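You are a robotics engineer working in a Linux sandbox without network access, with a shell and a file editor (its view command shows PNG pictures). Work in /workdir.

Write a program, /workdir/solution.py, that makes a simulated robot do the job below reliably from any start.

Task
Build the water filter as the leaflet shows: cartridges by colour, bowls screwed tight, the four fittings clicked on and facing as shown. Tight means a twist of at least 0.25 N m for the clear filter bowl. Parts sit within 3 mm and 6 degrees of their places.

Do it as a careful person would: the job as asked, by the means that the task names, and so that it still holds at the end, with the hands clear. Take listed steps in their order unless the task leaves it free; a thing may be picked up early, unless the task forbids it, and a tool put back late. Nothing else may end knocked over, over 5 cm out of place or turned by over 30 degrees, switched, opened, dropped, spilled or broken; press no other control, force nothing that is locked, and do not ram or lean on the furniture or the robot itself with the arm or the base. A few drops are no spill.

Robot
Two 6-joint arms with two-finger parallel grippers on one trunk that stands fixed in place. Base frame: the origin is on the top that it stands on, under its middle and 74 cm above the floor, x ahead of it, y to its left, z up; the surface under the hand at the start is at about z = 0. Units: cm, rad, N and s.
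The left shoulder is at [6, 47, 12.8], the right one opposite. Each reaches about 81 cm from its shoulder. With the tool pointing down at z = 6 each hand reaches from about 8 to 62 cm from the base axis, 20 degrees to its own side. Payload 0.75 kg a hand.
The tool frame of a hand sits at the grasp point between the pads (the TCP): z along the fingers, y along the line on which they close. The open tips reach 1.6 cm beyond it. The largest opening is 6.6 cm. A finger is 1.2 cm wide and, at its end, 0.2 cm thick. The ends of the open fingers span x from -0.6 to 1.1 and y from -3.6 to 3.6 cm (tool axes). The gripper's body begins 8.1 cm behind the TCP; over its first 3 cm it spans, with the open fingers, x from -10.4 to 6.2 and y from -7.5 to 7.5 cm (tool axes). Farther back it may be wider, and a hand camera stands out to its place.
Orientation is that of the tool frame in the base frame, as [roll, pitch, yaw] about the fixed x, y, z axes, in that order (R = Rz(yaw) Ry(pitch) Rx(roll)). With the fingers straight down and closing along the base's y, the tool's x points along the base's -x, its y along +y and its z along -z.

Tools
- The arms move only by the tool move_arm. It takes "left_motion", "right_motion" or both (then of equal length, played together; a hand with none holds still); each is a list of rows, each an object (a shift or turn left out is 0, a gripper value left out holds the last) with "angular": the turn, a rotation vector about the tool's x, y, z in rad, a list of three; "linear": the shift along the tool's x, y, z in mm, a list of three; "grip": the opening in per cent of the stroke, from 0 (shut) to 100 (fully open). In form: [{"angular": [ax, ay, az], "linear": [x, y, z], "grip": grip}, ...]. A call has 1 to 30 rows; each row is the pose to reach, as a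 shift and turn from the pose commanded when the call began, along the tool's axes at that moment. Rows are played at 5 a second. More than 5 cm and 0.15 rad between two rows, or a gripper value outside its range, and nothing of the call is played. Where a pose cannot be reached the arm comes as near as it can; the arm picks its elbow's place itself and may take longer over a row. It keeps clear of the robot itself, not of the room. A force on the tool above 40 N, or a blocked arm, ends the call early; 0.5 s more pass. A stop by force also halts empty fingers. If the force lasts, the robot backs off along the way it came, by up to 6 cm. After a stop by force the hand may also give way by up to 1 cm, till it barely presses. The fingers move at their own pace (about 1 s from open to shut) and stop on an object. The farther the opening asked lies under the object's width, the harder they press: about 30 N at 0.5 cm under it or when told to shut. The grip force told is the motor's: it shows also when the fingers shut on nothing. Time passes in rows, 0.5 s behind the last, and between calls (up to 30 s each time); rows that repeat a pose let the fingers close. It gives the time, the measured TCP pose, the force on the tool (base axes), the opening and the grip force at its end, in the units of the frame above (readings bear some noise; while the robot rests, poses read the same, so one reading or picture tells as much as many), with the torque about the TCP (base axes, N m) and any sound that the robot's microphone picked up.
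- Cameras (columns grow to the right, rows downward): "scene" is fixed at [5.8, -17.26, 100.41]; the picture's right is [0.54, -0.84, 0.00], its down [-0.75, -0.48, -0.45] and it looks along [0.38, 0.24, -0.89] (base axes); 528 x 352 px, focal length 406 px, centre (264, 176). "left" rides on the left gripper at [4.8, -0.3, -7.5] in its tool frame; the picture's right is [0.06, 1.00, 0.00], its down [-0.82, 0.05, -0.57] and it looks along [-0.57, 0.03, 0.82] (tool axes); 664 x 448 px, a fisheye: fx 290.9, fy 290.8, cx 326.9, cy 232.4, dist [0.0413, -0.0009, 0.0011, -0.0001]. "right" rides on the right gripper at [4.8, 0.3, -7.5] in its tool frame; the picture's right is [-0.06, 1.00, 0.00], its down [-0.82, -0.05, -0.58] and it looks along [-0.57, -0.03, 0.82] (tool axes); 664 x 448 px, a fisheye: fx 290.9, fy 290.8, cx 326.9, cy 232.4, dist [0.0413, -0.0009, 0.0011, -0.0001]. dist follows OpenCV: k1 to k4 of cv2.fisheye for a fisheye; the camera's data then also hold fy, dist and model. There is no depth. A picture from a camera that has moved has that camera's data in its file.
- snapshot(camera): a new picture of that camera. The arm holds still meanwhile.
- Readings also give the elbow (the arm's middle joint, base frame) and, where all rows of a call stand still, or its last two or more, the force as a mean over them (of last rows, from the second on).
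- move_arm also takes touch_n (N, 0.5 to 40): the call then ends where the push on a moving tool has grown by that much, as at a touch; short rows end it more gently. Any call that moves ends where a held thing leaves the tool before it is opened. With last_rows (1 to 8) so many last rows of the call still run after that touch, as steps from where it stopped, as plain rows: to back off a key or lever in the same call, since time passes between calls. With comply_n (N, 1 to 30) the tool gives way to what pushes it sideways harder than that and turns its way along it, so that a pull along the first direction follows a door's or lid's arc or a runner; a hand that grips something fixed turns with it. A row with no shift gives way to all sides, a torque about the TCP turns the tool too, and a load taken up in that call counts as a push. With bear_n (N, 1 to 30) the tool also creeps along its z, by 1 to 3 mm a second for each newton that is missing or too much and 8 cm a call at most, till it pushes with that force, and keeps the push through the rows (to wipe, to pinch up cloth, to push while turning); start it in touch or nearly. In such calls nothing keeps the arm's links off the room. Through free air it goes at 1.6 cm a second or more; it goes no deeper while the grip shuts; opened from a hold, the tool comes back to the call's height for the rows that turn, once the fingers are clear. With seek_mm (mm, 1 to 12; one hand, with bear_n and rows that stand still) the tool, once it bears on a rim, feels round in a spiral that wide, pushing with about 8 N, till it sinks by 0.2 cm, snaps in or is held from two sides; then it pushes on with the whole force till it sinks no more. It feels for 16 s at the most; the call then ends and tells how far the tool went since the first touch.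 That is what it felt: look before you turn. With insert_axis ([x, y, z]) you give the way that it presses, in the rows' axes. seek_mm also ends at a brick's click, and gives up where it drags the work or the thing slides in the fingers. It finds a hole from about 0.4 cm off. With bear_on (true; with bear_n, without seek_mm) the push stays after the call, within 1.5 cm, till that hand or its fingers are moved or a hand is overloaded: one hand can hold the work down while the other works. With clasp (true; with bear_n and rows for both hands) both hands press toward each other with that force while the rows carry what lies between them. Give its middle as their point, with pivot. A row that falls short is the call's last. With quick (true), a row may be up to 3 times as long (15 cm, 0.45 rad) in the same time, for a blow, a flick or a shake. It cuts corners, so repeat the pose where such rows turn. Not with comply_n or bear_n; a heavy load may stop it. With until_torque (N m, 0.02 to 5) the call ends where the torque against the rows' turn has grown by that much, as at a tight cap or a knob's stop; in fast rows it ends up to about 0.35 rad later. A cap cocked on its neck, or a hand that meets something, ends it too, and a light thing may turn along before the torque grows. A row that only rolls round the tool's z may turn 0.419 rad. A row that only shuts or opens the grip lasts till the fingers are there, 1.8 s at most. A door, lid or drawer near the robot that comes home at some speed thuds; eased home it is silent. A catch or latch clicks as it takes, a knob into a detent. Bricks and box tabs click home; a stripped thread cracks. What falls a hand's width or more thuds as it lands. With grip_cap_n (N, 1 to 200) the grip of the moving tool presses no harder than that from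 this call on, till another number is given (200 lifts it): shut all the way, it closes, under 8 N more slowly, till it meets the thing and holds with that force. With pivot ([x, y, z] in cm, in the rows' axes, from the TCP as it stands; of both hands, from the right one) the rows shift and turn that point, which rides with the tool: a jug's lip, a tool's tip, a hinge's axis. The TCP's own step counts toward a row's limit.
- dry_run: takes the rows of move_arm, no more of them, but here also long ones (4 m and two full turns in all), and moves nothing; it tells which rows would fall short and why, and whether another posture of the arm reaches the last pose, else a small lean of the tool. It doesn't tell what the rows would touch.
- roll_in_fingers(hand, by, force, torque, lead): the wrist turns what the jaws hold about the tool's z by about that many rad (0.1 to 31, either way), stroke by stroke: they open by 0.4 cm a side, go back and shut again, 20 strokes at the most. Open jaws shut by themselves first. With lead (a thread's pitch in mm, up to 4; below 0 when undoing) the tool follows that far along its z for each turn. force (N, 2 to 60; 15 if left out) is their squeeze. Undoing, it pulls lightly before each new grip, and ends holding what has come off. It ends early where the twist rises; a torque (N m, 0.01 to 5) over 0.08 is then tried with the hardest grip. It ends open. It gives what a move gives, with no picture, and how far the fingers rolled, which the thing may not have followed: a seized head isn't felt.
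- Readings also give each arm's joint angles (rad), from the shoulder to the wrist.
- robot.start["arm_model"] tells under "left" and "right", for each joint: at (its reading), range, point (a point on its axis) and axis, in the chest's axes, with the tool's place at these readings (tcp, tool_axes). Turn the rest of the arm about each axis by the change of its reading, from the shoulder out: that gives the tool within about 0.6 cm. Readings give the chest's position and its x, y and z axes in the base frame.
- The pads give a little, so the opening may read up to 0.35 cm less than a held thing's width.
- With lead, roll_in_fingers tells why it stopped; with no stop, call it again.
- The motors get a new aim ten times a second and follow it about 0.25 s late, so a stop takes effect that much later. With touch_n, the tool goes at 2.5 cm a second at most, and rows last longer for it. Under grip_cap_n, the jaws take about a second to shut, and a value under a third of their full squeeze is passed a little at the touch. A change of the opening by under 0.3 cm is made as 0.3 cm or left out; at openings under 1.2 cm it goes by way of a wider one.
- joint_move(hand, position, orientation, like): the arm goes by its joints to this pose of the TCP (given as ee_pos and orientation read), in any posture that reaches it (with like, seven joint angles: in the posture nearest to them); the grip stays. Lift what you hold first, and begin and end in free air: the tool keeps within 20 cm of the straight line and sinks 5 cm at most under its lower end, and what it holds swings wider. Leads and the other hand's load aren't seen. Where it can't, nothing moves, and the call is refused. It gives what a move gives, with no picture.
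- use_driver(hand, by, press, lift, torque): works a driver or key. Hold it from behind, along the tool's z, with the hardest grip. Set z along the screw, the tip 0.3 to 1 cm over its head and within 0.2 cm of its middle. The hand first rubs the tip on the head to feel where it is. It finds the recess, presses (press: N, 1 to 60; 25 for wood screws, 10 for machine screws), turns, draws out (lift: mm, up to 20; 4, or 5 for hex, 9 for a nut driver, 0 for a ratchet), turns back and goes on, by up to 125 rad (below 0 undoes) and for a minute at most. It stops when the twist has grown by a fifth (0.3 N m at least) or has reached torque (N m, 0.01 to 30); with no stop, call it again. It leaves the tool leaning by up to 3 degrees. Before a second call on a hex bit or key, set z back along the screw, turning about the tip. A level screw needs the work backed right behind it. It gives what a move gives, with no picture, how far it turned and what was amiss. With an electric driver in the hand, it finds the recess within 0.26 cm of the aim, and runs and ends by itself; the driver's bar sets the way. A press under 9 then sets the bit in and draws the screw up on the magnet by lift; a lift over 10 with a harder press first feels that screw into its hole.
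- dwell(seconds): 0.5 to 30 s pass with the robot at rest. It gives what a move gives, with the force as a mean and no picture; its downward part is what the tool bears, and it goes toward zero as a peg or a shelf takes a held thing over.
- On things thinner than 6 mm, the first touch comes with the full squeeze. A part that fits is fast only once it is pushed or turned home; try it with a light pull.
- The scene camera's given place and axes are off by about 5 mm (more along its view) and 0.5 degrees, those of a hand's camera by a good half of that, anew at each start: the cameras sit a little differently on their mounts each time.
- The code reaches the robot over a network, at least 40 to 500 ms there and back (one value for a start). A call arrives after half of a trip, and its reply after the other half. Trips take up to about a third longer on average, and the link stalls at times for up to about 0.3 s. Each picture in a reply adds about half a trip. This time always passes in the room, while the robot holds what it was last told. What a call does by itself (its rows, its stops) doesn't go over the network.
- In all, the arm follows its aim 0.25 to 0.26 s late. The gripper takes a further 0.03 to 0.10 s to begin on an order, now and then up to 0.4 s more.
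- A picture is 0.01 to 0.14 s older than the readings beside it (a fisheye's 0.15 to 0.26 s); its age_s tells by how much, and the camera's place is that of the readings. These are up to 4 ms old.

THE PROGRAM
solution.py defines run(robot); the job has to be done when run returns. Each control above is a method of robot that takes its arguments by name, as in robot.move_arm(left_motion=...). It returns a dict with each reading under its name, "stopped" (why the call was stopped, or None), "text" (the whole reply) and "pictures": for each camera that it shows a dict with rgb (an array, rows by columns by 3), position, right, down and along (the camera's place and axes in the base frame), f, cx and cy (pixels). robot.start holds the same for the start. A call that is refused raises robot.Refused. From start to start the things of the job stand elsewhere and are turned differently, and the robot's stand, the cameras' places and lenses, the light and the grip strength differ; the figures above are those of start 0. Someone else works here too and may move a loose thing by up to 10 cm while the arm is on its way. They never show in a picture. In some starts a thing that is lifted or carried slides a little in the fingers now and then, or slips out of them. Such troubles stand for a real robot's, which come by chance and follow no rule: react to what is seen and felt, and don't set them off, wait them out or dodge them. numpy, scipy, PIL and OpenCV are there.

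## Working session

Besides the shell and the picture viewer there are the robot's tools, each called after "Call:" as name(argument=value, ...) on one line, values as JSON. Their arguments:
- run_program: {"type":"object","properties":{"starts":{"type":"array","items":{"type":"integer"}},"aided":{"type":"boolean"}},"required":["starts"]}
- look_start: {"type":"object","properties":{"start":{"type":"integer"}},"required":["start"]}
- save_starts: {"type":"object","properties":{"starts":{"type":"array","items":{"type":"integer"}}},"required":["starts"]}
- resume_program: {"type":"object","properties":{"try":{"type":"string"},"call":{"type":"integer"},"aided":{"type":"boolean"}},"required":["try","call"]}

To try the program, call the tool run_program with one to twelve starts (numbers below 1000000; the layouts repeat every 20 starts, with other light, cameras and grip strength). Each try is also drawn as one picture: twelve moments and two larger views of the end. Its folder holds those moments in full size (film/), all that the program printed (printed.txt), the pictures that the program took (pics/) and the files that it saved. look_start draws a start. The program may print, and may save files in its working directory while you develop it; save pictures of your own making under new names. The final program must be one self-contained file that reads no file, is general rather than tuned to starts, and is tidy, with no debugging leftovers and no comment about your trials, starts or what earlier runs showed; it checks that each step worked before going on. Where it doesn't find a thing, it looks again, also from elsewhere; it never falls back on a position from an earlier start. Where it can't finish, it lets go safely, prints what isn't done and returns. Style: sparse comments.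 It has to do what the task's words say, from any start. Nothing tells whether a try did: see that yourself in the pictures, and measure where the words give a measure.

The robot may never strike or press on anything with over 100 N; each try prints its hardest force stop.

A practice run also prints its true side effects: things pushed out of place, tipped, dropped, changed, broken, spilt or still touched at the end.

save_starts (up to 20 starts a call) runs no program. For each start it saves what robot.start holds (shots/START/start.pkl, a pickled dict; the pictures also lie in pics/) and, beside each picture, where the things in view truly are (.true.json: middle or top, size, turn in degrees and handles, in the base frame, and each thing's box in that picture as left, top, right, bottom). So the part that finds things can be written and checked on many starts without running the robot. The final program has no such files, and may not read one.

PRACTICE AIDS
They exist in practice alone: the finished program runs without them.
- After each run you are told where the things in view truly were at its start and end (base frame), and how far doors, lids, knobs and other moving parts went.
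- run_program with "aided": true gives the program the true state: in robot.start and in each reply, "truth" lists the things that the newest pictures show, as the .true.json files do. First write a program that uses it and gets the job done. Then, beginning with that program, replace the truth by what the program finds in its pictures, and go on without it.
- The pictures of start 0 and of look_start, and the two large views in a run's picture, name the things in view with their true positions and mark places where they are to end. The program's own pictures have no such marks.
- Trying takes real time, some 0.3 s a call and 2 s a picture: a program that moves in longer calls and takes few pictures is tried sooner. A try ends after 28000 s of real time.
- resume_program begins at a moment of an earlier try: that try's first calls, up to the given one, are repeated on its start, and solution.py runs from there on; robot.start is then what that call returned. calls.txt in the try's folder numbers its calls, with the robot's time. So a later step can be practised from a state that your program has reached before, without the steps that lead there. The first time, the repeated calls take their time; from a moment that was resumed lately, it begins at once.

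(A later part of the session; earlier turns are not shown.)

```bash
cd /workdir; ls; wc -l src/*.py dev/*.py; df -h . | tail -1
```

```text
dev
pics
runs
shots
solution.py
src
start0
v
   65 src/a_geom.py
  323 src/b_vision.py
   99 src/c_parts.py
   48 src/d_chain.py
  211 src/e_arm.py
  112 src/f_bench.py
  110 src/g_job.py
  150 src/h_hands.py
  198 src/i_job.py
    9 dev/build.py
    4 dev/ck.py
   11 dev/data.py
   49 dev/full.py
   70 dev/harness.py
   60 dev/kin0.py
   30 dev/lib0.py
   16 dev/mont.py
   12 dev/plot.py
   25 dev/show.py
   52 dev/vis.py
   20 dev/x1.py
   13 dev/x2.py
   25 dev/x_hyst.py
    7 dev/x_prep.py
    5 dev/xl.py
 1724 total
/dev/vda        252G  6.0G   76G   8% /
```

```bash
cd /workdir; cat src/a_geom.py src/b_vision.py
```

```text
import cv2
import numpy as np
from scipy.spatial import ConvexHull
from scipy.spatial.transform import Rotation

X, Y, Z = np.eye(3)


def turn(w):
    return cv2.Rodrigues(np.array(w, float))[0]


def turn_of(R):
    return Rotation.from_matrix(R).as_rotvec()


def frame(p=(0, 0, 0), R=np.eye(3)):
    T = np.eye(4)
    T[:3, :3], T[:3, 3] = R, p
    return T


def inv(T):
    return frame(-T[:3, :3].T @ T[:3, 3], T[:3, :3].T)


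def carry(T, P):
    return np.asarray(P, float) @ T[:3, :3].T + T[:3, 3]


def twist(x, about=(0, 0, 0)):
    """Shift x[:3] and turn x[3:6] about a point."""
    R = turn(x[3:6])
    return frame(x[:3] + about - R @ about, R)


def unit(v):
    return v / (np.linalg.norm(v, axis=-1, keepdims=True) + 1e-12)


def norm(v):
    return float(np.linalg.norm(v))


def gap(T, goal):
    """The shift and turn from one pose to another, in the axes they are given in."""
    return np.r_[goal[:3, 3] - T[:3, 3], turn_of(goal[:3, :3] @ T[:3, :3].T)]


def upright(p, yaw=0.0):
    return frame(p, turn(Z * yaw))


def pointing(heading, lean):
    """The tool's axes with the fingers down, leaning toward a heading with the camera beneath."""
    return turn(Z * heading) @ turn(-Y * lean) @ np.diag([-1.0, 1, -1])


def heading_of(T):
    """Where a part or a hand faces, in degrees, going by its y axis."""
    return float(np.degrees(np.arctan2(-T[0, 1], T[1, 1])))


def tilt_of(T):
    return float(np.degrees(np.arccos(np.clip(T[2, 2], -1, 1))))


class Solid:
    """A convex piece of one colour."""

    def __init__(self, points, colour=None, weight=1.0):
        hull = ConvexHull(points)
        self.colour, self.weight = colour, weight
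        self.points = hull.points[hull.vertices]
        self.centre = (self.points.min(0) + self.points.max(0)) / 2
        self.radius = np.linalg.norm(self.points - self.centre, axis=1).max()
        self.planes, face = np.unique(hull.equations.round(6), axis=0, return_inverse=True)
        face = face.ravel()
        f, k = np.nonzero(face[:, None] < face[hull.neighbors])
        self.faces = np.c_[face[f], face[hull.neighbors[f, k]]]
        self.a = hull.points[hull.simplices[f, (k + 1) % 3]]
        self.b = hull.points[hull.simplices[f, (k + 2) % 3]]

    def outline(self, eye, step):
        """Points on the silhouette, `step` radians apart, with their outward normals."""
        front = self.planes[:, :3] @ eye + self.planes[:, 3] > 0
        rim = front[self.faces[:, 0]] != front[self.faces[:, 1]]
        a, b = self.a[rim], self.b[rim]
        n = np.cross(a - eye, b - eye)
        span = np.arctan2(np.linalg.norm(n, axis=1), np.sum((a - eye) * (b - eye), axis=1))
        n = unit(n) * np.sign(n @ (eye - self.centre))[:, None]
        run = np.cumsum(span)
        at = np.arange(step / 2, span.sum(), max(step, span.sum() / 160))
        i = np.searchsorted(run, at)
        return b[i] + (a[i] - b[i]) * ((run[i] - at) / span[i])[:, None], n[i]

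    def hit(self, eye, rays):
        """Distance along each ray at which it enters the piece."""
        depth = np.full(len(rays), np.inf)
        to = self.centre - eye
        near = np.nonzero(to @ to - np.maximum(rays @ to, 0) ** 2 < self.radius ** 2)[0]
        slope = rays[near] @ self.planes[:, :3].T + 1e-12
        t = -(self.planes[:, :3] @ eye + self.planes[:, 3]) / slope
        enter = np.where(slope < 0, t, 0).max(1)
        through = enter < np.where(slope > 0, t, np.inf).min(1)
        depth[near[through]] = enter[through]
        return depth


def lathe(profile, colour=None, at=(0, 0, 0), axis=Z, weight=1.0, sides=32):
    """A convex solid of revolution from (radius, height) pairs."""
    u = unit(np.cross(axis, X if abs(axis[0]) < 0.9 else Y))
    a = np.arange(sides)[:, None] * 2 * np.pi / sides
    circle = np.cos(a) * u + np.sin(a) * np.cross(axis, u)
    return Solid(np.vstack([circle * r + axis * h + at for r, h in profile]), colour, weight)


def block(low, high, colour=None, bevel=0.0, weight=1.0):
    """A box; a bevel rounds its edges."""
    signs = np.array([[x, y, z] for x in (-1, 1) for y in (-1, 1) for z in (-1, 1)])
    middle, half = np.add(low, high) / 2, np.subtract(high, low) / 2 - bevel
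    ball = unit(np.array([[x, y, z] for x in (0, 1) for y in (0, 1) for z in (0, 1)][1:], float))
    return Solid(np.vstack([middle + s * (half + bevel * ball) for s in signs]), colour, weight)


class Tube:
    """A round bar along a path."""

    def __init__(self, path, radius, colour, weight=1.0):
        run = np.r_[0, np.cumsum(np.linalg.norm(np.diff(path, axis=0), axis=1))]
        at = np.arange(0, run[-1], radius / 2)
        self.path = np.array([np.interp(at, run, c) for c in np.transpose(path)]).T
        self.along = unit(np.gradient(self.path, axis=0))
        self.radius, self.colour, self.weight = radius, colour, weight

    def outline(self, eye, step):
        stride = max(1, round(2 * step * norm(self.path[0] - eye) / self.radius))
        path = self.path[::stride]
        across = unit(np.cross(self.along[::stride], path - eye))
        back = self.radius * (eye - path) / np.sum((eye - path) ** 2, axis=1, keepdims=True)
        n = unit(np.vstack([back + across, back - across]))
        return np.vstack([path, path]) + self.radius * n, n

    def hit(self, eye, rays):
        to = self.path - eye
        ahead = rays @ to.T
        inside = self.radius ** 2 - np.sum(to ** 2, axis=1) + ahead ** 2
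        return np.where((inside > 0) & (ahead > 0), ahead - np.sqrt(np.abs(inside)), np.inf).min(1)


COLOURS = {
    'red': (lambda r, g, b: r - np.maximum(g, b), 0.5),
    'blue': (lambda r, g, b: b - r, 0.45),
    'band': (lambda r, g, b: b - r, 0.2),
    'yellow': (lambda r, g, b: (r + g) / 2 - b, 0.35),
    'green': (lambda r, g, b: g - r, 0.25),
    'dark': (lambda r, g, b: -np.maximum(np.maximum(r, g), b), None),
    'mirror': (lambda r, g, b: -g, None),
    'white': (lambda r, g, b: 1.5 * np.minimum(np.minimum(r, g), b), None),
    'glass': (lambda r, g, b: 2 * (b - r), None),
    'grey': (lambda r, g, b: 5 * (r + b - 2 * g), None),
    'chrome': (lambda r, g, b: g + b, None),
}
FAINT = {'glass': 1.5, 'grey': 1.0, 'chrome': 2.5}  # for these, any contrast counts as an edge


class View:
    """A picture with its camera; `read` is the camera's pose as the robot tells it."""

    def __init__(self, picture):
        self.rgb = np.asarray(picture['rgb'], np.float32)
        self.size = np.array(self.rgb.shape[1::-1])
        axes = np.array([picture[k] for k in ('right', 'down', 'along')], float).T
        self.read = frame(picture['position'], Rotation.from_matrix(axes).as_matrix())
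        self.f = np.array([picture['f'], picture.get('fy', picture['f'])])
        self.c = np.array([picture['cx'], picture['cy']]) - 0.5
        self.dist = picture.get('dist')
        self.fisheye = picture.get('model') == 'fisheye'
        self.slopes = {}

    def bend(self, angle):
        if not self.fisheye:
            return np.tan(np.minimum(angle, 1.5))
        return angle * np.polyval(np.r_[self.dist[::-1], 1], angle ** 2)

    def pixel(self, P):
        off = np.hypot(P[..., 0], P[..., 1]) + 1e-12
        return P[..., :2] * (self.bend(np.arctan2(off, P[..., 2])) / off)[..., None] * self.f + self.c

    def ray(self, uv):
        xy = (np.asarray(uv, float) - self.c) / self.f
        table = np.linspace(0, 1.5, 600)
        angle = np.interp(np.linalg.norm(xy, axis=-1), self.bend(table), table)[..., None]
        return np.concatenate([unit(xy) * np.sin(angle), np.cos(angle)], axis=-1)

    def inside(self, uv, margin=4):
        ok = np.all((uv > margin) & (uv < self.size - 1 - margin), axis=-1)
        return ok & (np.linalg.norm(uv - self.c, axis=-1) < self.size[0] / 2 - 8) if self.fisheye else ok

    def sample(self, uv):
        uv = uv.astype(np.float32)
        return cv2.remap(self.rgb, uv[..., 0], uv[..., 1], cv2.INTER_LINEAR, borderMode=cv2.BORDER_REPLICATE)

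    def shade(self, colour, rgb=None):
        """How much each pixel is of a colour."""
        rgb = np.log((self.rgb if rgb is None else rgb) + 12)
        return COLOURS[colour][0](rgb[..., 0], rgb[..., 1], rgb[..., 2])

    def slope(self, colour):
        """The blurred gradient of a colour."""
        if colour not in self.slopes:
            shade, least = self.shade(colour), COLOURS[colour][1]
            shade = cv2.GaussianBlur(np.clip(shade, 0.3 * least, 1.5 * least) if least else shade, (0, 0), 1.8)
            self.slopes[colour] = np.dstack([cv2.Sobel(shade, cv2.CV_32F, *d) for d in ((1, 0), (0, 1))])
        return self.slopes[colour]


def first_hit(scene, rays):
    """For rays of the camera: the depth and colour of the first piece of the scene they meet."""
    depth, colour = np.full(len(rays), np.inf), np.full(len(rays), '', object)
    for pieces, T in scene:
        eye, local = inv(T)[:3, 3], rays @ T[:3, :3]
        for piece in pieces:
            d = piece.hit(eye, local)
            nearer = d < depth
            depth[nearer], colour[nearer] = d[nearer], piece.colour
    return depth, colour


class Edges:
    """The visible outline of a model at pose T in the camera's frame."""

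    def __init__(self, view, pieces, T, others=(), spacing=3.0):
        self.view = view
        eye = inv(T)[:3, 3]
        found = [(*p.outline(eye, spacing / view.f[0]), i) for i, p in enumerate(pieces) if p.colour and p.weight]
        P, N = np.vstack([f[0] for f in found]), np.vstack([f[1] for f in found])
        index = np.concatenate([np.full(len(f[0]), f[2]) for f in found])
        colour = np.array([p.colour for p in pieces], object)[index]
        Pc, Nc = carry(T, P), N @ T[:3, :3].T
        uv, depth = view.pixel(Pc), np.linalg.norm(Pc, axis=1)
        scene = [(pieces, T), *others]
        _, colour_in = first_hit(scene, unit(unit(Pc) - 2 * Nc / view.f[0]))
        depth_on, _ = first_hit(scene, unit(unit(Pc) + 0.3 * Nc / view.f[0]))
        depth_out, colour_out = first_hit(scene, unit(unit(Pc) + 3 * Nc / view.f[0]))
        seen = view.inside(uv) & (colour_in == colour) & (colour_out != colour) & (depth_on > depth - 0.05)
        seen &= (depth_out > depth) | (np.not_equal(colour_out, None) & (depth_out > depth - 0.5))
        seen &= (colour != 'glass') | (colour_out != 'band')
        along = view.pixel(Pc + 0.01 * unit(np.cross(Pc, Nc))) - uv
        normal = unit(along[:, ::-1] * [1, -1])
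        normal *= np.sign(np.sum(normal * (view.pixel(Pc + 0.01 * Nc) - uv), axis=1))[:, None]
        self.P, self.uv, self.normal = P[seen], uv[seen], normal[seen]
        self.colour, self.index = colour[seen], index[seen]
        self.weight = np.array([p.weight for p in pieces])[self.index]

    def response(self, uv, reach):
        """Strength of an edge of the right kind at whole pixels along each normal."""
        steps = np.arange(-reach - 2, reach + 3)
        line = uv[:, None] + steps[:, None] * self.normal[:, None]
        side = self.normal[:, None, ::-1] * [1, -1]
        rgb = sum(self.view.sample(line + k * side) for k in (-1, 0, 1)) / 3
        change = np.linalg.norm(rgb[:, 2:] - rgb[:, :-2], axis=2)
        score = np.zeros((len(uv), 2 * reach + 1))
        for colour in set(self.colour):
            mine = self.colour == colour
            shade, least = self.view.shade(colour, rgb[mine]), COLOURS[colour][1]
            score[mine] = shade[:, :-4] - shade[:, 4:]
            if colour == 'grey':
                change[mine] = 0.6 * change[mine] + 70 * np.maximum(shade[:, :-2] - shade[:, 2:], 0)
            if colour in FAINT:
                light = np.log(rgb[mine] + 12)
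                contrast = FAINT[colour] * np.abs(light[:, :-4] - light[:, 4:]).max(2)
                score[mine] = contrast + np.maximum(score[mine], 0) * (colour != 'chrome')
            if least:
                score[mine] *= np.clip(2 * shade[:, :-4] / least - 1, 0, 1) * np.clip(1.5 - shade[:, 4:] / np.maximum(shade[:, :-4], 0.01), 0.5, 1)
        return np.clip(score, 0, 0.6) * self.view.inside(line[:, 2:-2], 2), change

    def search(self, reach):
        """Looks along each normal for the edge; keeps its pixel and how sure it is."""
        score, change = self.response(self.uv, reach)
        left, mid, right = change[:, :-2], change[:, 1:-1], change[:, 2:]
        offset = np.arange(-reach, reach + 1)
        peak = score * (mid >= left) * (mid > right) * np.clip(mid / 12, 0, 1) * (mid / (mid.max(1, keepdims=True) + 1e-6)) ** 0.3
        i, k = np.arange(len(score)), np.argmax(peak * np.exp(-0.5 * (offset / reach) ** 2), axis=1)
        fine = 0.5 * (left[i, k] - right[i, k]) / np.minimum(left[i, k] - 2 * mid[i, k] + right[i, k], -1e-6)
        self.found = self.uv + (offset[k] + np.clip(fine, -0.5, 0.5))[:, None] * self.normal
        self.sure = np.clip((peak[i, k] - 0.08) / 0.2, 0, 1)

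    def tinted(self):
        """Where a piece that has no hue shows one."""
        hue = np.ptp(np.log(self.view.sample((self.uv - 3 * self.normal)[None])[0] + 12), axis=1)
        return (hue > 0.45) & np.isin(self.colour, ('dark', 'white', 'grey'))

    def pixels(self, T):
        return self.view.pixel(carry(T, self.P))

    def misfit(self, T):
        return np.sum((self.pixels(T) - self.found) * self.normal, axis=1)

    def support(self, uv):
        """For each of many placings of the outline: the share of it that lies on edges."""
        uv, score = uv.astype(np.float32), np.zeros(len(uv))
        for colour in set(self.colour):
            mine = self.colour == colour
            slope = cv2.remap(self.view.slope(colour), uv[:, mine, 0], uv[:, mine, 1], cv2.INTER_NEAREST)
            fall = -np.sum(slope * self.normal[mine], axis=2)
            score += np.clip(2.5 * (np.abs(fall) if colour == 'chrome' else fall), 0, 1) @ self.weight[mine]
        return score / (self.weight.sum() + 5)


class Fit:
    """Lays a model on a picture's edges.

    place(x) is its pose in the camera's frame, for `size` unknowns x of unit spread;
    others(T) lists what else is in view when it stands at T.
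    """

    def __init__(self, view, pieces, place, size, others):
        self.place = place

        def edges(spacing):
            T = place(self.x)
            return Edges(view, pieces, T, others(T), spacing)

        results = []
        for rough in (True, False):
            self.x, self.cov = np.zeros(size), np.eye(size)
            if rough:
                self.scatter(edges(5.0))
            for reach in (6, 4, 3, 2):
                outline = edges(3.0)
                if len(outline.P) < 10:
                    break
                self.refine(outline, reach)
            good = np.zeros(len(outline.P), bool)
            if len(good) >= 10:
                good = (np.abs(outline.misfit(place(self.x))) < 1.2) & (outline.sure > 0.3) & ~outline.tinted()
            count = good @ outline.weight
            results.append((count / max(outline.weight.sum(), 1), count, self.x, self.cov, outline, good))
            if results[-1][0] > 0.85:
                break
        self.share, self.count, self.x, self.cov, self.edges, self.good = max(results, key=lambda r: r[0] * r[1])

    def slopes(self, measure):
        now = measure(self.place(self.x))
        return now, np.array([measure(self.place(self.x + 1e-3 * d)) - now for d in np.eye(len(self.x))]) / 1e-3

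    def scatter(self, edges):
        """Tries many placings along the unknowns that move the outline most."""
        if len(edges.P) < 6:
            return
        uv, J = self.slopes(edges.pixels)
        ways, size, _ = np.linalg.svd(J.reshape(len(J), -1), full_matrices=False)
        ways = ways[:, size > 0.7 * np.sqrt(len(uv))]
        J, best, random = np.tensordot(ways.T, J, 1), np.zeros((1, ways.shape[1])), np.random.default_rng(0)
        for scale, count in ((1.3, 4000), (0.35, 1500), (0.12, 800)):
            tries = best[random.integers(len(best), size=count)] + scale * random.normal(size=(count, len(J)))
            tries = np.vstack([best, tries])
            score = edges.support(uv + np.tensordot(tries, J, 1)) - 0.004 * np.sum(tries ** 2, axis=1)
            best = tries[np.argsort(-score)[:20]]
        self.x = ways @ best[0]

    def refine(self, edges, reach):
        edges.search(reach)
        r, J = self.slopes(edges.misfit)
        step, least = np.zeros(len(J)), max(0.6, reach / 4)
        for width in np.geomspace(reach, least, 6):
            w = edges.sure * edges.weight / (1 + ((r + step @ J) / width) ** 2) ** 2 / (2 * least) ** 2
            self.cov = np.linalg.inv((J * w) @ J.T + np.eye(len(J)))
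            step = -self.cov @ (J @ (w * r) + self.x)
        self.x = self.x + step


def scan(view, camera, pieces, cells, size, others):
    """The best supported pose in each cell of a level grid, the best first."""
    found = []
    for cell in cells:
        T = inv(camera) @ cell
        if not view.inside(view.pixel(T[:3, 3]), 0):
            continue
        edges = Edges(view, pieces, T, others, spacing=4.0)
        if len(edges.P) < 12:
            continue
        steps = np.linspace(-size / 2, size / 2, int(size * view.f[0] / norm(T[:3, 3]) / 3) + 2)
        shifts = np.array([[x, y, 0] for x in steps for y in steps])
        score = edges.support(view.pixel(carry(T, edges.P) + (shifts @ camera[:3, :3])[:, None]))
        found.append((score.max(), frame(shifts[score.argmax()]) @ cell))
    return sorted(found, key=lambda f: -f[0])
```

```bash
cd /workdir; cat src/c_parts.py src/d_chain.py src/e_arm.py
```

```text
class Kind:
    """A sort of part. Its frame stands under its middle, with x away from the robot when it is fitted."""

    def __init__(self, name, pieces, posts, grasp=(0, 0, 0), dip=1.5, width=0.0, mouth=1.3,
                 rest=frame(), faces=False, wall=0.0, lean=50, squeeze=200, behind=False,
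                 pushes=(6, 12, 20, 28)):
        self.name, self.pieces, self.faces = name, pieces, faces
        self.plain = pieces  # as it shows between the fingers
        self.pushes = pushes  # the forces with which it is pushed while it is held
        self.behind = behind  # taken with the camera on its far side
        self.mouth = mouth  # how high over its seat it meets what takes it
        self.wall = wall  # how far to the side of its middle it is taken
        self.lean, self.squeeze = lean, squeeze  # the most that the hand may lean and press
        self.posts = np.array(posts, float)  # upright cylinders round it: x, y, radius, top
        self.top = self.posts[:, 3].max()
        self.grasp, self.dip, self.width = np.array(grasp, float), dip, width  # the tips go `dip` below `grasp`
        self.rest = rest  # how it stands on the mat


def cartridge(colour, name):
    return Kind(name + ' cartridge', [
        lathe([(1.84, 0), (1.84, 0.62)], 'white', weight=0.3),
        lathe([(1.8, 0.62), (1.8, 7.2)], colour),
        lathe([(1.84, 7.2), (1.84, 7.8)], 'white'),
        lathe([(0.6, 7.8), (0.6, 7.81)], 'dark'),
    ], [(0, 0, 1.85, 7.8)], (0, 0, 6.2), 1.5, 3.62, 1.9)


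CIRCLE = np.array([[np.cos(a), np.sin(a), 0] for a in np.linspace(0, 2 * np.pi, 49)])
ARCH = CIRCLE[:25, [0, 2, 1]]
NECK = np.vstack([2.2 * Z, 2.4 * ARCH[:13] + [-2.4, 0, 8.15], 1.25 * ARCH[12:] + [-3.95, 0, 9.3], [-5.2, 0, 8]])
RING = Kind('seal ring', [
    Tube(2.64 * CIRCLE + 0.24 * Z, 0.24, 'red'),
], [(0, 0, 2.9, 0.5)], (0, 0, 0.24), 0.7, 0.48, 1.45, frame(0.74 * Z), wall=2.64, squeeze=10)
CARTRIDGES = {'yellow': cartridge('yellow', 'yellow'), 'dark': cartridge('dark', 'black'), 'green': cartridge('green', 'green')}
PLUG = Kind('end plug', [
    lathe([(1.49, 1.04), (1.49, 1.32), (1.41, 1.4)], 'blue'),
    lathe([(0.79, 1.4), (0.79, 2.3), (0.69, 2.4)], 'blue'),
], [(0, 0, 1.5, 2.4)], (0, 0, 2.0), 0.5, 1.58, 1.1, frame(0.1 * Z))
BOWL = Kind('bowl', [
    lathe([(2.9, 0), (2.9, 2.0)], 'band', sides=48),
    lathe([(2.75, 2.0), (2.7, 9.03), (2.4, 9.51), (1.7, 9.72)], 'glass', sides=48),
], [(0, 0, 2.9, 9.6)], (0, 0, 8.0), 1.3, 5.4, 9.5, lean=35)
ELBOW = Kind('inlet elbow', [
    lathe([(0.98, 0), (0.98, 2.92), (0.7, 3.2)], 'grey'),
    lathe([(0.8, 0), (0.8, 2.6)], 'grey', 2.4 * Z, Y),
    lathe([(0.64, 2.6), (0.64, 2.9)], 'blue', 2.4 * Z, Y),
], [(0, 0, 1, 3.2), (0, 2.0, 0.9, 3.2)], (0, 0.8, 2.4), 1.2, 3.6, faces=True, pushes=(6, 14))
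GAUGE = Kind('gauge', [
    lathe([(0.98, 0), (0.98, 2.1)], 'dark'),
    lathe([(1.56, 0.81), (1.69, 0.68), (1.69, -0.66), (1.56, -0.79)], 'dark', 3.7 * Z, X),
    lathe([(1.49, -0.79), (1.49, -0.84)], 'white', 3.7 * Z, X),
], [(0, 0.8, 1, 5.4), (0, -0.8, 1, 5.4)], (0, 0, 3.7), 1.2, 3.38, faces=True, pushes=(6, 14))
LEVER = Kind('lever', [
    lathe([(0.975, 0), (0.975, 2.14)], 'red'),
    block((-3.4, -0.49, 2.0), (0.9, 0.49, 3.0), 'red', 0.29),
], [(0, 0, 1, 3), (-2.4, 0, 1, 3)], (0, 0, 1.5), 1.0, 1.95, faces=True, pushes=(6, 14))
SPOUT = Kind('spout', [
    lathe([(0.98, 0), (0.98, 2.1)]),
    lathe([(0.91, 2.1), (0.91, 2.2)], 'mirror', weight=3),  # its shoulder mirrors the gripper
    Tube(NECK, 0.47, 'chrome'),
], [(0, 0, 1, 11), (-2.6, 0, 1, 11), (-5.2, 0, 1, 11)], (0, 0, 3.75), 1.3, 0.94,
    rest=frame(0.09 * Z, turn(-0.095 * Y)), faces=True, lean=15, behind=True, pushes=(6, 14, 22, 28, 30))
SPOUT.plain = [*SPOUT.pieces[:2], Tube(NECK, 0.47, None)]

SLAB = 2.6
SOCKETS = [np.array([2.4, y, SLAB]) for y in (8.6, 0, -8.6)]
PINS = {kind: np.array([-4.41, y, SLAB]) for kind, y in ((ELBOW, 11.6), (GAUGE, 4.3), (LEVER, -4.3), (SPOUT, -11.6))}
BASE = Kind('base', [
    block((-6.4, -13.8, 0.25), (6.4, 13.8, SLAB), 'white', 0.35, 0.5),
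    *[block(s + [-5.007, -1.293, -0.01], s + [-3.313, 1.293, 0.01], c) for s, c in zip(SOCKETS, CARTRIDGES)],
    *[lathe([(0.487, 0), (0.487, 1.08), (0.365, 1.29)], 'yellow', p) for p in PINS.values()],
    *[lathe([(2.3, 0), (2.3, 1.4)], 'white', s, weight=0) for s in SOCKETS],
    *[lathe([(1.94, 1.415), (1.94, 1.425)], 'dark', s, weight=0.4) for s in SOCKETS],
], [(x, y, 3.4, SLAB) for x in (-3.5, 3.5) for y in np.linspace(-11, 11, 6)]
    + [(*s[:2], 2.3, SLAB + 1.9) for s in SOCKETS] + [(*p[:2], 0.5, SLAB + 1.3) for p in PINS.values()])

STEPS = [
    *[(RING, frame(SOCKETS[k]), f'socket {k + 1}') for k in (2, 1, 0)],
    *[(list(CARTRIDGES.values())[k], frame(SOCKETS[k]), f'socket {k + 1}') for k in (2, 1, 0)],
    *[(PLUG, frame(SOCKETS[k] + 6.82 * Z), f'cartridge {k + 1}') for k in (2, 1, 0)],
    *[(BOWL, frame(SOCKETS[k] + 0.4 * Z), f'socket {k + 1}') for k in (0, 1, 2)],
    *[(kind, frame(PINS[kind]), 'its pin') for kind in (GAUGE, ELBOW, LEVER, SPOUT)],
]

FINGER = [
    (np.array([[0.945, 0.03, 1.552], [0.915, 0.18, 1.5], [-0.049, -0.007, 1.465], [1.692, 2.073, -2.5],
               [-1.47, 0.381, -2.5], [2.0, 0.15, -2.5], [-1.17, 1.2, -2.5]]), 'dark'),
    (np.array([[2.3, 0.1, -2.2], [2.0, 2.2, -2.2], [-1.5, 0.25, -2.2], [3.4, 0.1, -5.2], [-2.8, 0.55, -5.4],
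               [3.4, 2.6, -5.2], [2.2, 2.6, -8], [-2.8, 0.55, -8], [-2.8, 2.6, -8], [2.2, 0.5, -8]]), None),
]
HOUSING = np.array([(x, y, -8.1) for x in (-2.2, 2.2) for y in np.linspace(-7.5, 7.5, 9)]
                   + [(x, y, z) for x, z in ((6.2, -8.3), (5.2, -7.2)) for y in (-1, 1)]
                   + [(x, y, z) for x, z in ((-10.4, -12), (-8.8, -10.5), (-6, -11), (-3.5, -9.3), (2.6, -12), (2.6, -16))
                      for y in (-2.4, 0, 2.4)])


def fingers(opening):
    return [Solid((points + Y * opening / 2) * [1, side, 1], colour) for side in (1, -1) for points, colour in FINGER]
JOINTS = [0, 1, 3, 4, 5, 6]
ARM_SCALE = np.array([1, 1, 1, 20, 20, 20])


class Chain:
    """The geometry of one arm."""

    def __init__(self, start, side):
        model = start['arm_model'][side]
        chest = frame(start['chest position'], Rotation.from_matrix(np.transpose(start['chest axes'])).as_matrix())
        self.at, self.range = np.array(model['at'])[JOINTS], np.array(model['range'])[JOINTS]
        self.point = carry(chest, np.array(model['point'])[JOINTS])
        self.axis = unit(np.array(model['axis'])[JOINTS] @ chest[:3, :3].T)
        self.tool = chest @ frame(model['tcp'], Rotation.from_matrix(np.transpose(model['tool_axes'])).as_matrix())
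        self.shoulder = self.point[1]

    def links(self, q):
        R, t, points, axes = np.eye(3), np.zeros(3), [], []
        for axis, point, angle in zip(self.axis, self.point, q - self.at):
            points.append(R @ point + t)
            axes.append(R @ axis)
            R = R @ turn(axis * angle)
            t = points[-1] - R @ point
        return frame(t, R) @ self.tool, np.array(points), np.array(axes)

    def pose(self, q):
        return self.links(q)[0]

    def jacobian(self, q):
        T, points, axes = self.links(q)
        return T, np.vstack([np.cross(axes, T[:3, 3] - points).T, axes.T])

    def solve(self, goal, q):
        """The joint angles near q that come closest to a pose, and by how much they miss it."""
        for _ in range(60):
            T, J = self.jacobian(q)
            miss, J = ARM_SCALE * gap(T, goal), ARM_SCALE[:, None] * J
            if norm(miss) < 1e-3:
                break
            step = np.linalg.solve(J.T @ J + 0.2 * np.eye(6), J.T @ miss)
            q = np.clip(q + step * min(1, 0.4 / np.abs(step).max()), *self.range.T)
        return q, norm(miss)

    def load(self, q):
        """About what the arm's weight asks of the shoulder and the elbow, in N m."""
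        T, p, axes = self.links(q)
        middles = np.array([0.25 * p[1] + 0.75 * p[2], (p[2] + p[4]) / 2, 0.55 * p[4] + 0.45 * T[:3, 3]])
        return np.array([np.sum(np.cross(middles[k - 1:] - p[k], -0.077 * Z) @ axes[k]) for k in (1, 2)])
STROKE = 6.6
MAT = 1.0

# What is learnt of an arm from pictures of the base: joint offsets, sag, the hand's own error, the base's place.
DOUBT = np.r_[[0.035] * 6, [0.002] * 2, [0.1] * 3, [0.008] * 3, 2.0, 2.0, 0.3, 0.06]
DRIFT = np.r_[[0.0] * 8, [0.03] * 3, [0.0015] * 3, 0.02, 0.02, 0, 0.0005]
# Joint friction: how far each joint trails its aim, and the least step worth breaking it loose for.
TRAIL = np.array([2.2, 5.0, 6.5, 2.5, 5.5, 3.5]) * 1e-3
LEAST = np.array([0.6, 1.0, 1.0, 1.5, 1.5, 3.0]) * 1e-3
STIFFNESS = np.array([300, 240, 350, 80, 130, 80]) * 100  # N cm per rad


class Trouble(Exception):
    """A step didn't go as it should."""


class Lost(Trouble):
    """A part isn't where it should be."""


class Arm:
    """One arm. Poses of its hand are those of the real fingers, not of the readings."""

    def __init__(self, robot, side):
        self.robot, self.side, self.sign = robot, side, 1 if side == 'left' else -1
        self.chain, self.snapped = Chain(robot.start, side), False
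        self.take(robot.start)
        self.aim, self.aim_known = self.q, False
        self.bias = np.zeros((2, 6))
        self.told_mount = inv(self.chain.pose(self.q)) @ View(robot.start['pictures'][side]).read
        self.mount, self.mount_share = self.told_mount, 0
        self.x, self.doubt = np.zeros(len(DOUBT)), np.diag(DOUBT ** 2)
        self.width, self.held, self.hold = STROKE, None, None

    def take(self, reply):
        def read(name):
            return np.array(reply[f'{self.side}_{name}'], float)

        tool = frame(read('ee_pos'), Rotation.from_euler('xyz', read('orientation')).as_matrix())
        self.q = self.chain.solve(tool, read('joint angles')[JOINTS])[0]
        self.opening, self.force, self.torque = float(read('opening')), read('wrist_force'), read('torque')
        self.reply = reply
        self.snapped |= 'snap' in reply.get('text', '')

    def offsets(self, q, x):
        return x[:6] + np.r_[0, x[6:8] * (self.chain.load(q) - (6, 3)), 0, 0, 0]

    def hand(self, q=None, x=None):
        q, x = self.q if q is None else q, self.x if x is None else x
        return self.chain.pose(q + self.offsets(q, x)) @ twist(x[8:14])

    def base(self, x=None):
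        x = self.x if x is None else x
        return upright(x[14:17], x[17])

    def joints(self, hand, q):
        """The readings at which the hand has a pose, and by how much that is out of reach."""
        true, miss = self.chain.solve(hand @ inv(twist(self.x[8:14])), q + self.x[:6])
        return true - self.offsets(true - self.x[:6], self.x), miss

    def outward(self, point):
        """The heading from the shoulder to a point."""
        to = point - self.chain.shoulder
        return float(np.degrees(np.arctan2(to[1], to[0])))

    def roll(self, hand):
        return (heading_of(hand) - self.outward(hand[:3, 3]) + 180) % 360 - 180

    def reaches(self, hand, bend=0.6):
        to = hand[:3, 3] - 20 * hand[:3, 2] - self.chain.shoulder
        if not 17 < norm(to) < 60:
            return False
        waist = np.pi / 2 + self.sign * np.arctan2(to[1], to[0])
        q, miss = self.joints(hand, np.array([waist, 0.3, 1.3, 0, 1.2, -np.radians(self.roll(hand))]))
        return miss < 0.05 and q[2] > bend and np.all((q > self.chain.range[:, 0] + 0.1) & (q < self.chain.range[:, 1] - 0.1))

    def lag(self, q, way):
        """Where the joints come to rest, relative to their aims, after moving in the given ways."""
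        load = self.chain.load(q)[0]
        middle, trail = self.bias.mean(0), TRAIL + (self.bias[0] - self.bias[1]) / 2
        middle[1:3] += 3.1e-3 * load + 3e-3, 6e-3
        trail[1] += 2.05e-3 * abs(load)
        return middle - way * trail

    def call(self, control, **how):
        """Runs a control that leaves the motors' aim unknown."""
        try:
            self.take(getattr(self.robot, control)(**how))
        except self.robot.Refused as refusal:
            raise Trouble(f'a move was refused ({refusal})')
        self.aim, self.aim_known = self.q - self.lag(self.q, 0), False
        if self.held and self.opening < min(self.held.kind.width - 0.3, 0.75 * self.held.kind.width) - 0.15:
            thing, self.held = self.held, None
            thing.pose = self.hand() @ self.hold
            raise Lost(f'the {thing.kind.name} left the fingers')
        return self.reply

    def send(self, aims, **how):
        """Plays joint aims; tells whether all were played."""
        poses = [self.chain.pose(self.aim)]
        for aim in aims:
            last, step = poses[-1], gap(poses[-1], self.chain.pose(aim))
            parts = int(max(norm(step[:3]) / 4.8, norm(step[3:]) / 0.145)) + 1
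            poses += [twist(step * (k + 1) / parts, last[:3, 3]) @ last for k in range(parts)]
        for first in range(0, len(poses) - 1, 30):
            steps = [inv(poses[first]) @ T for T in poses[first + 1:first + 31]]
            rows = [{'linear': (10 * T[:3, 3]).tolist(), 'angular': turn_of(T[:3, :3]).tolist(),
                     'grip': 100 * self.width / STROKE} for T in steps]
            known = self.aim_known
            reply = self.call('move_arm', **{self.side + '_motion': rows}, **how)
            if reply['stopped'] or 'out of reach' in reply['text'] or 'bear_n' in how:
                return False
            self.aim, self.aim_known = aims[-1], known
        return True

    def jump(self, aim):
        """In free air: sets the motors' aim outright."""
        T = self.chain.pose(aim)
        self.call('joint_move', hand=self.side, position=T[:3, 3].tolist(), like=np.insert(aim, 2, 0).tolist(),
                  orientation=Rotation.from_matrix(T[:3, :3]).as_euler('xyz').tolist())
        self.aim, self.aim_known = aim, True

    def learn(self, goal, way, gain):
        off = gain * np.clip(self.q - goal, -0.012, 0.012) * (np.abs(way) == 1)
        self.bias += off * np.array([1 - 0.5 * way, 1 + 0.5 * way])

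    def course(self, hands):
        """The aims that lead the hand through poses against the joints' friction; where and how the joints arrive."""
        q, way, aims = self.q, np.zeros(6), []
        for hand in hands:
            goal, miss = self.joints(hand, q)
            if miss > 0.5:
                raise Trouble(f'the {self.side} arm cannot reach {hand[:3, 3].round()}')
            way, q = np.clip(way + (goal - q) / (2 * LEAST), -1, 1), goal
            aims.append(q - self.lag(q, way))
        return aims, q, way

    def follow(self, hands, free=True, **how):
        aims, q, way = self.course(hands)
        done = self.send(aims + aims[-1:] * 2 + [q - self.lag(q, 0)], **how)
        if done and free:
            self.learn(q, way, 0.1)
        return done

    def give(self, q, force, torque=0.0):
        """How far the joints yield when the hand pushes straight down and twists about the upright."""
        return self.chain.jacobian(q)[1].T @ np.r_[-force * Z, 100 * torque * Z] / STIFFNESS

    def press(self, goal, force):
        """Pushes straight down toward a pose, up to a force, and eases off again."""
        start = self.hand()
        shares = np.linspace(0, 1, 9)[1:]
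        aims, q, _ = self.course([twist(gap(start, goal) * s, start[:3, 3]) @ start for s in shares])
        give, rest = self.give(q, force), q - self.lag(q, 0)
        rising = [aim + s * give for aim, s in zip(aims, shares)]
        return self.send(rising + rising[-1:] * 3 + [rest + give / 2, rest])

    def move(self, *goals, step=2.0, **how):
        """Moves in straight lines, easing in and out."""
        hands = [self.hand()]
        for goal in goals:
            start, way = hands[-1], gap(hands[-1], goal)
            rows = max(norm(way[:3]) / step, norm(way[3:]) / 0.09)
            shares = np.linspace(0, 1, int(1.25 * rows) + 2)[1:]
            shares -= 0.08 * np.sin(2 * np.pi * shares)
            hands += [twist(way * s, start[:3, 3]) @ start for s in shares]
        return self.follow(hands[1:], **how)

    def settle(self, goal, within, point=(0, 0, 0), tries=4):
        """In free air: nudges the hand till a point that rides with it is where the goal puts it."""
        for nudges in range(tries + 1):
            hand = self.hand()
            off = carry(goal, point) - carry(hand, point)
            there = norm(off[:2]) < within * (1 + nudges / 4) and abs(off[2]) < 0.1 + within and norm(gap(hand, goal)[3:]) < 0.02
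            if there or nudges == tries:
                break
            q = self.joints(goal, self.q)[0]
            way = np.sign(q - self.q) * (np.abs(q - self.q) > LEAST)
            self.jump(q - self.lag(q, way))
            self.learn(q, way, 0.2)
        if nudges:
            self.jump(self.q - self.lag(self.q, 0))
        return there

    def regain(self):
        if not self.aim_known:
            self.jump(self.aim)

    def relax(self):
        self.send([self.q - self.lag(self.q, 0)] * 2)

    def grip(self, width, force=200):
        self.width = float(np.clip(width, 0, STROKE))
        self.send([self.aim] * 3, grip_cap_n=force)

    def look(self):
        view = View(self.robot.snapshot(camera=self.side)['pictures'][self.side])
        self.q = view.q = self.chain.solve(view.read @ inv(self.told_mount), self.q)[0]
        view.arm, view.fingers = self, fingers(self.opening)
        return view

    def camera(self, view, x=None):
        return self.hand(view.q, x) @ self.mount

    def find_fingers(self, view):
        """Measures where the camera sits on the hand."""
        spread = np.array([0.3, 0.3, 0.35, 0.005, 0.005, 0.005])
        fit = Fit(view, view.fingers, lambda x: twist(x * spread) @ inv(self.told_mount), 6, lambda T: [])
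        if fit.share > self.mount_share:
            self.mount, self.mount_share = inv(fit.place(fit.x)), fit.share
        return fit
```

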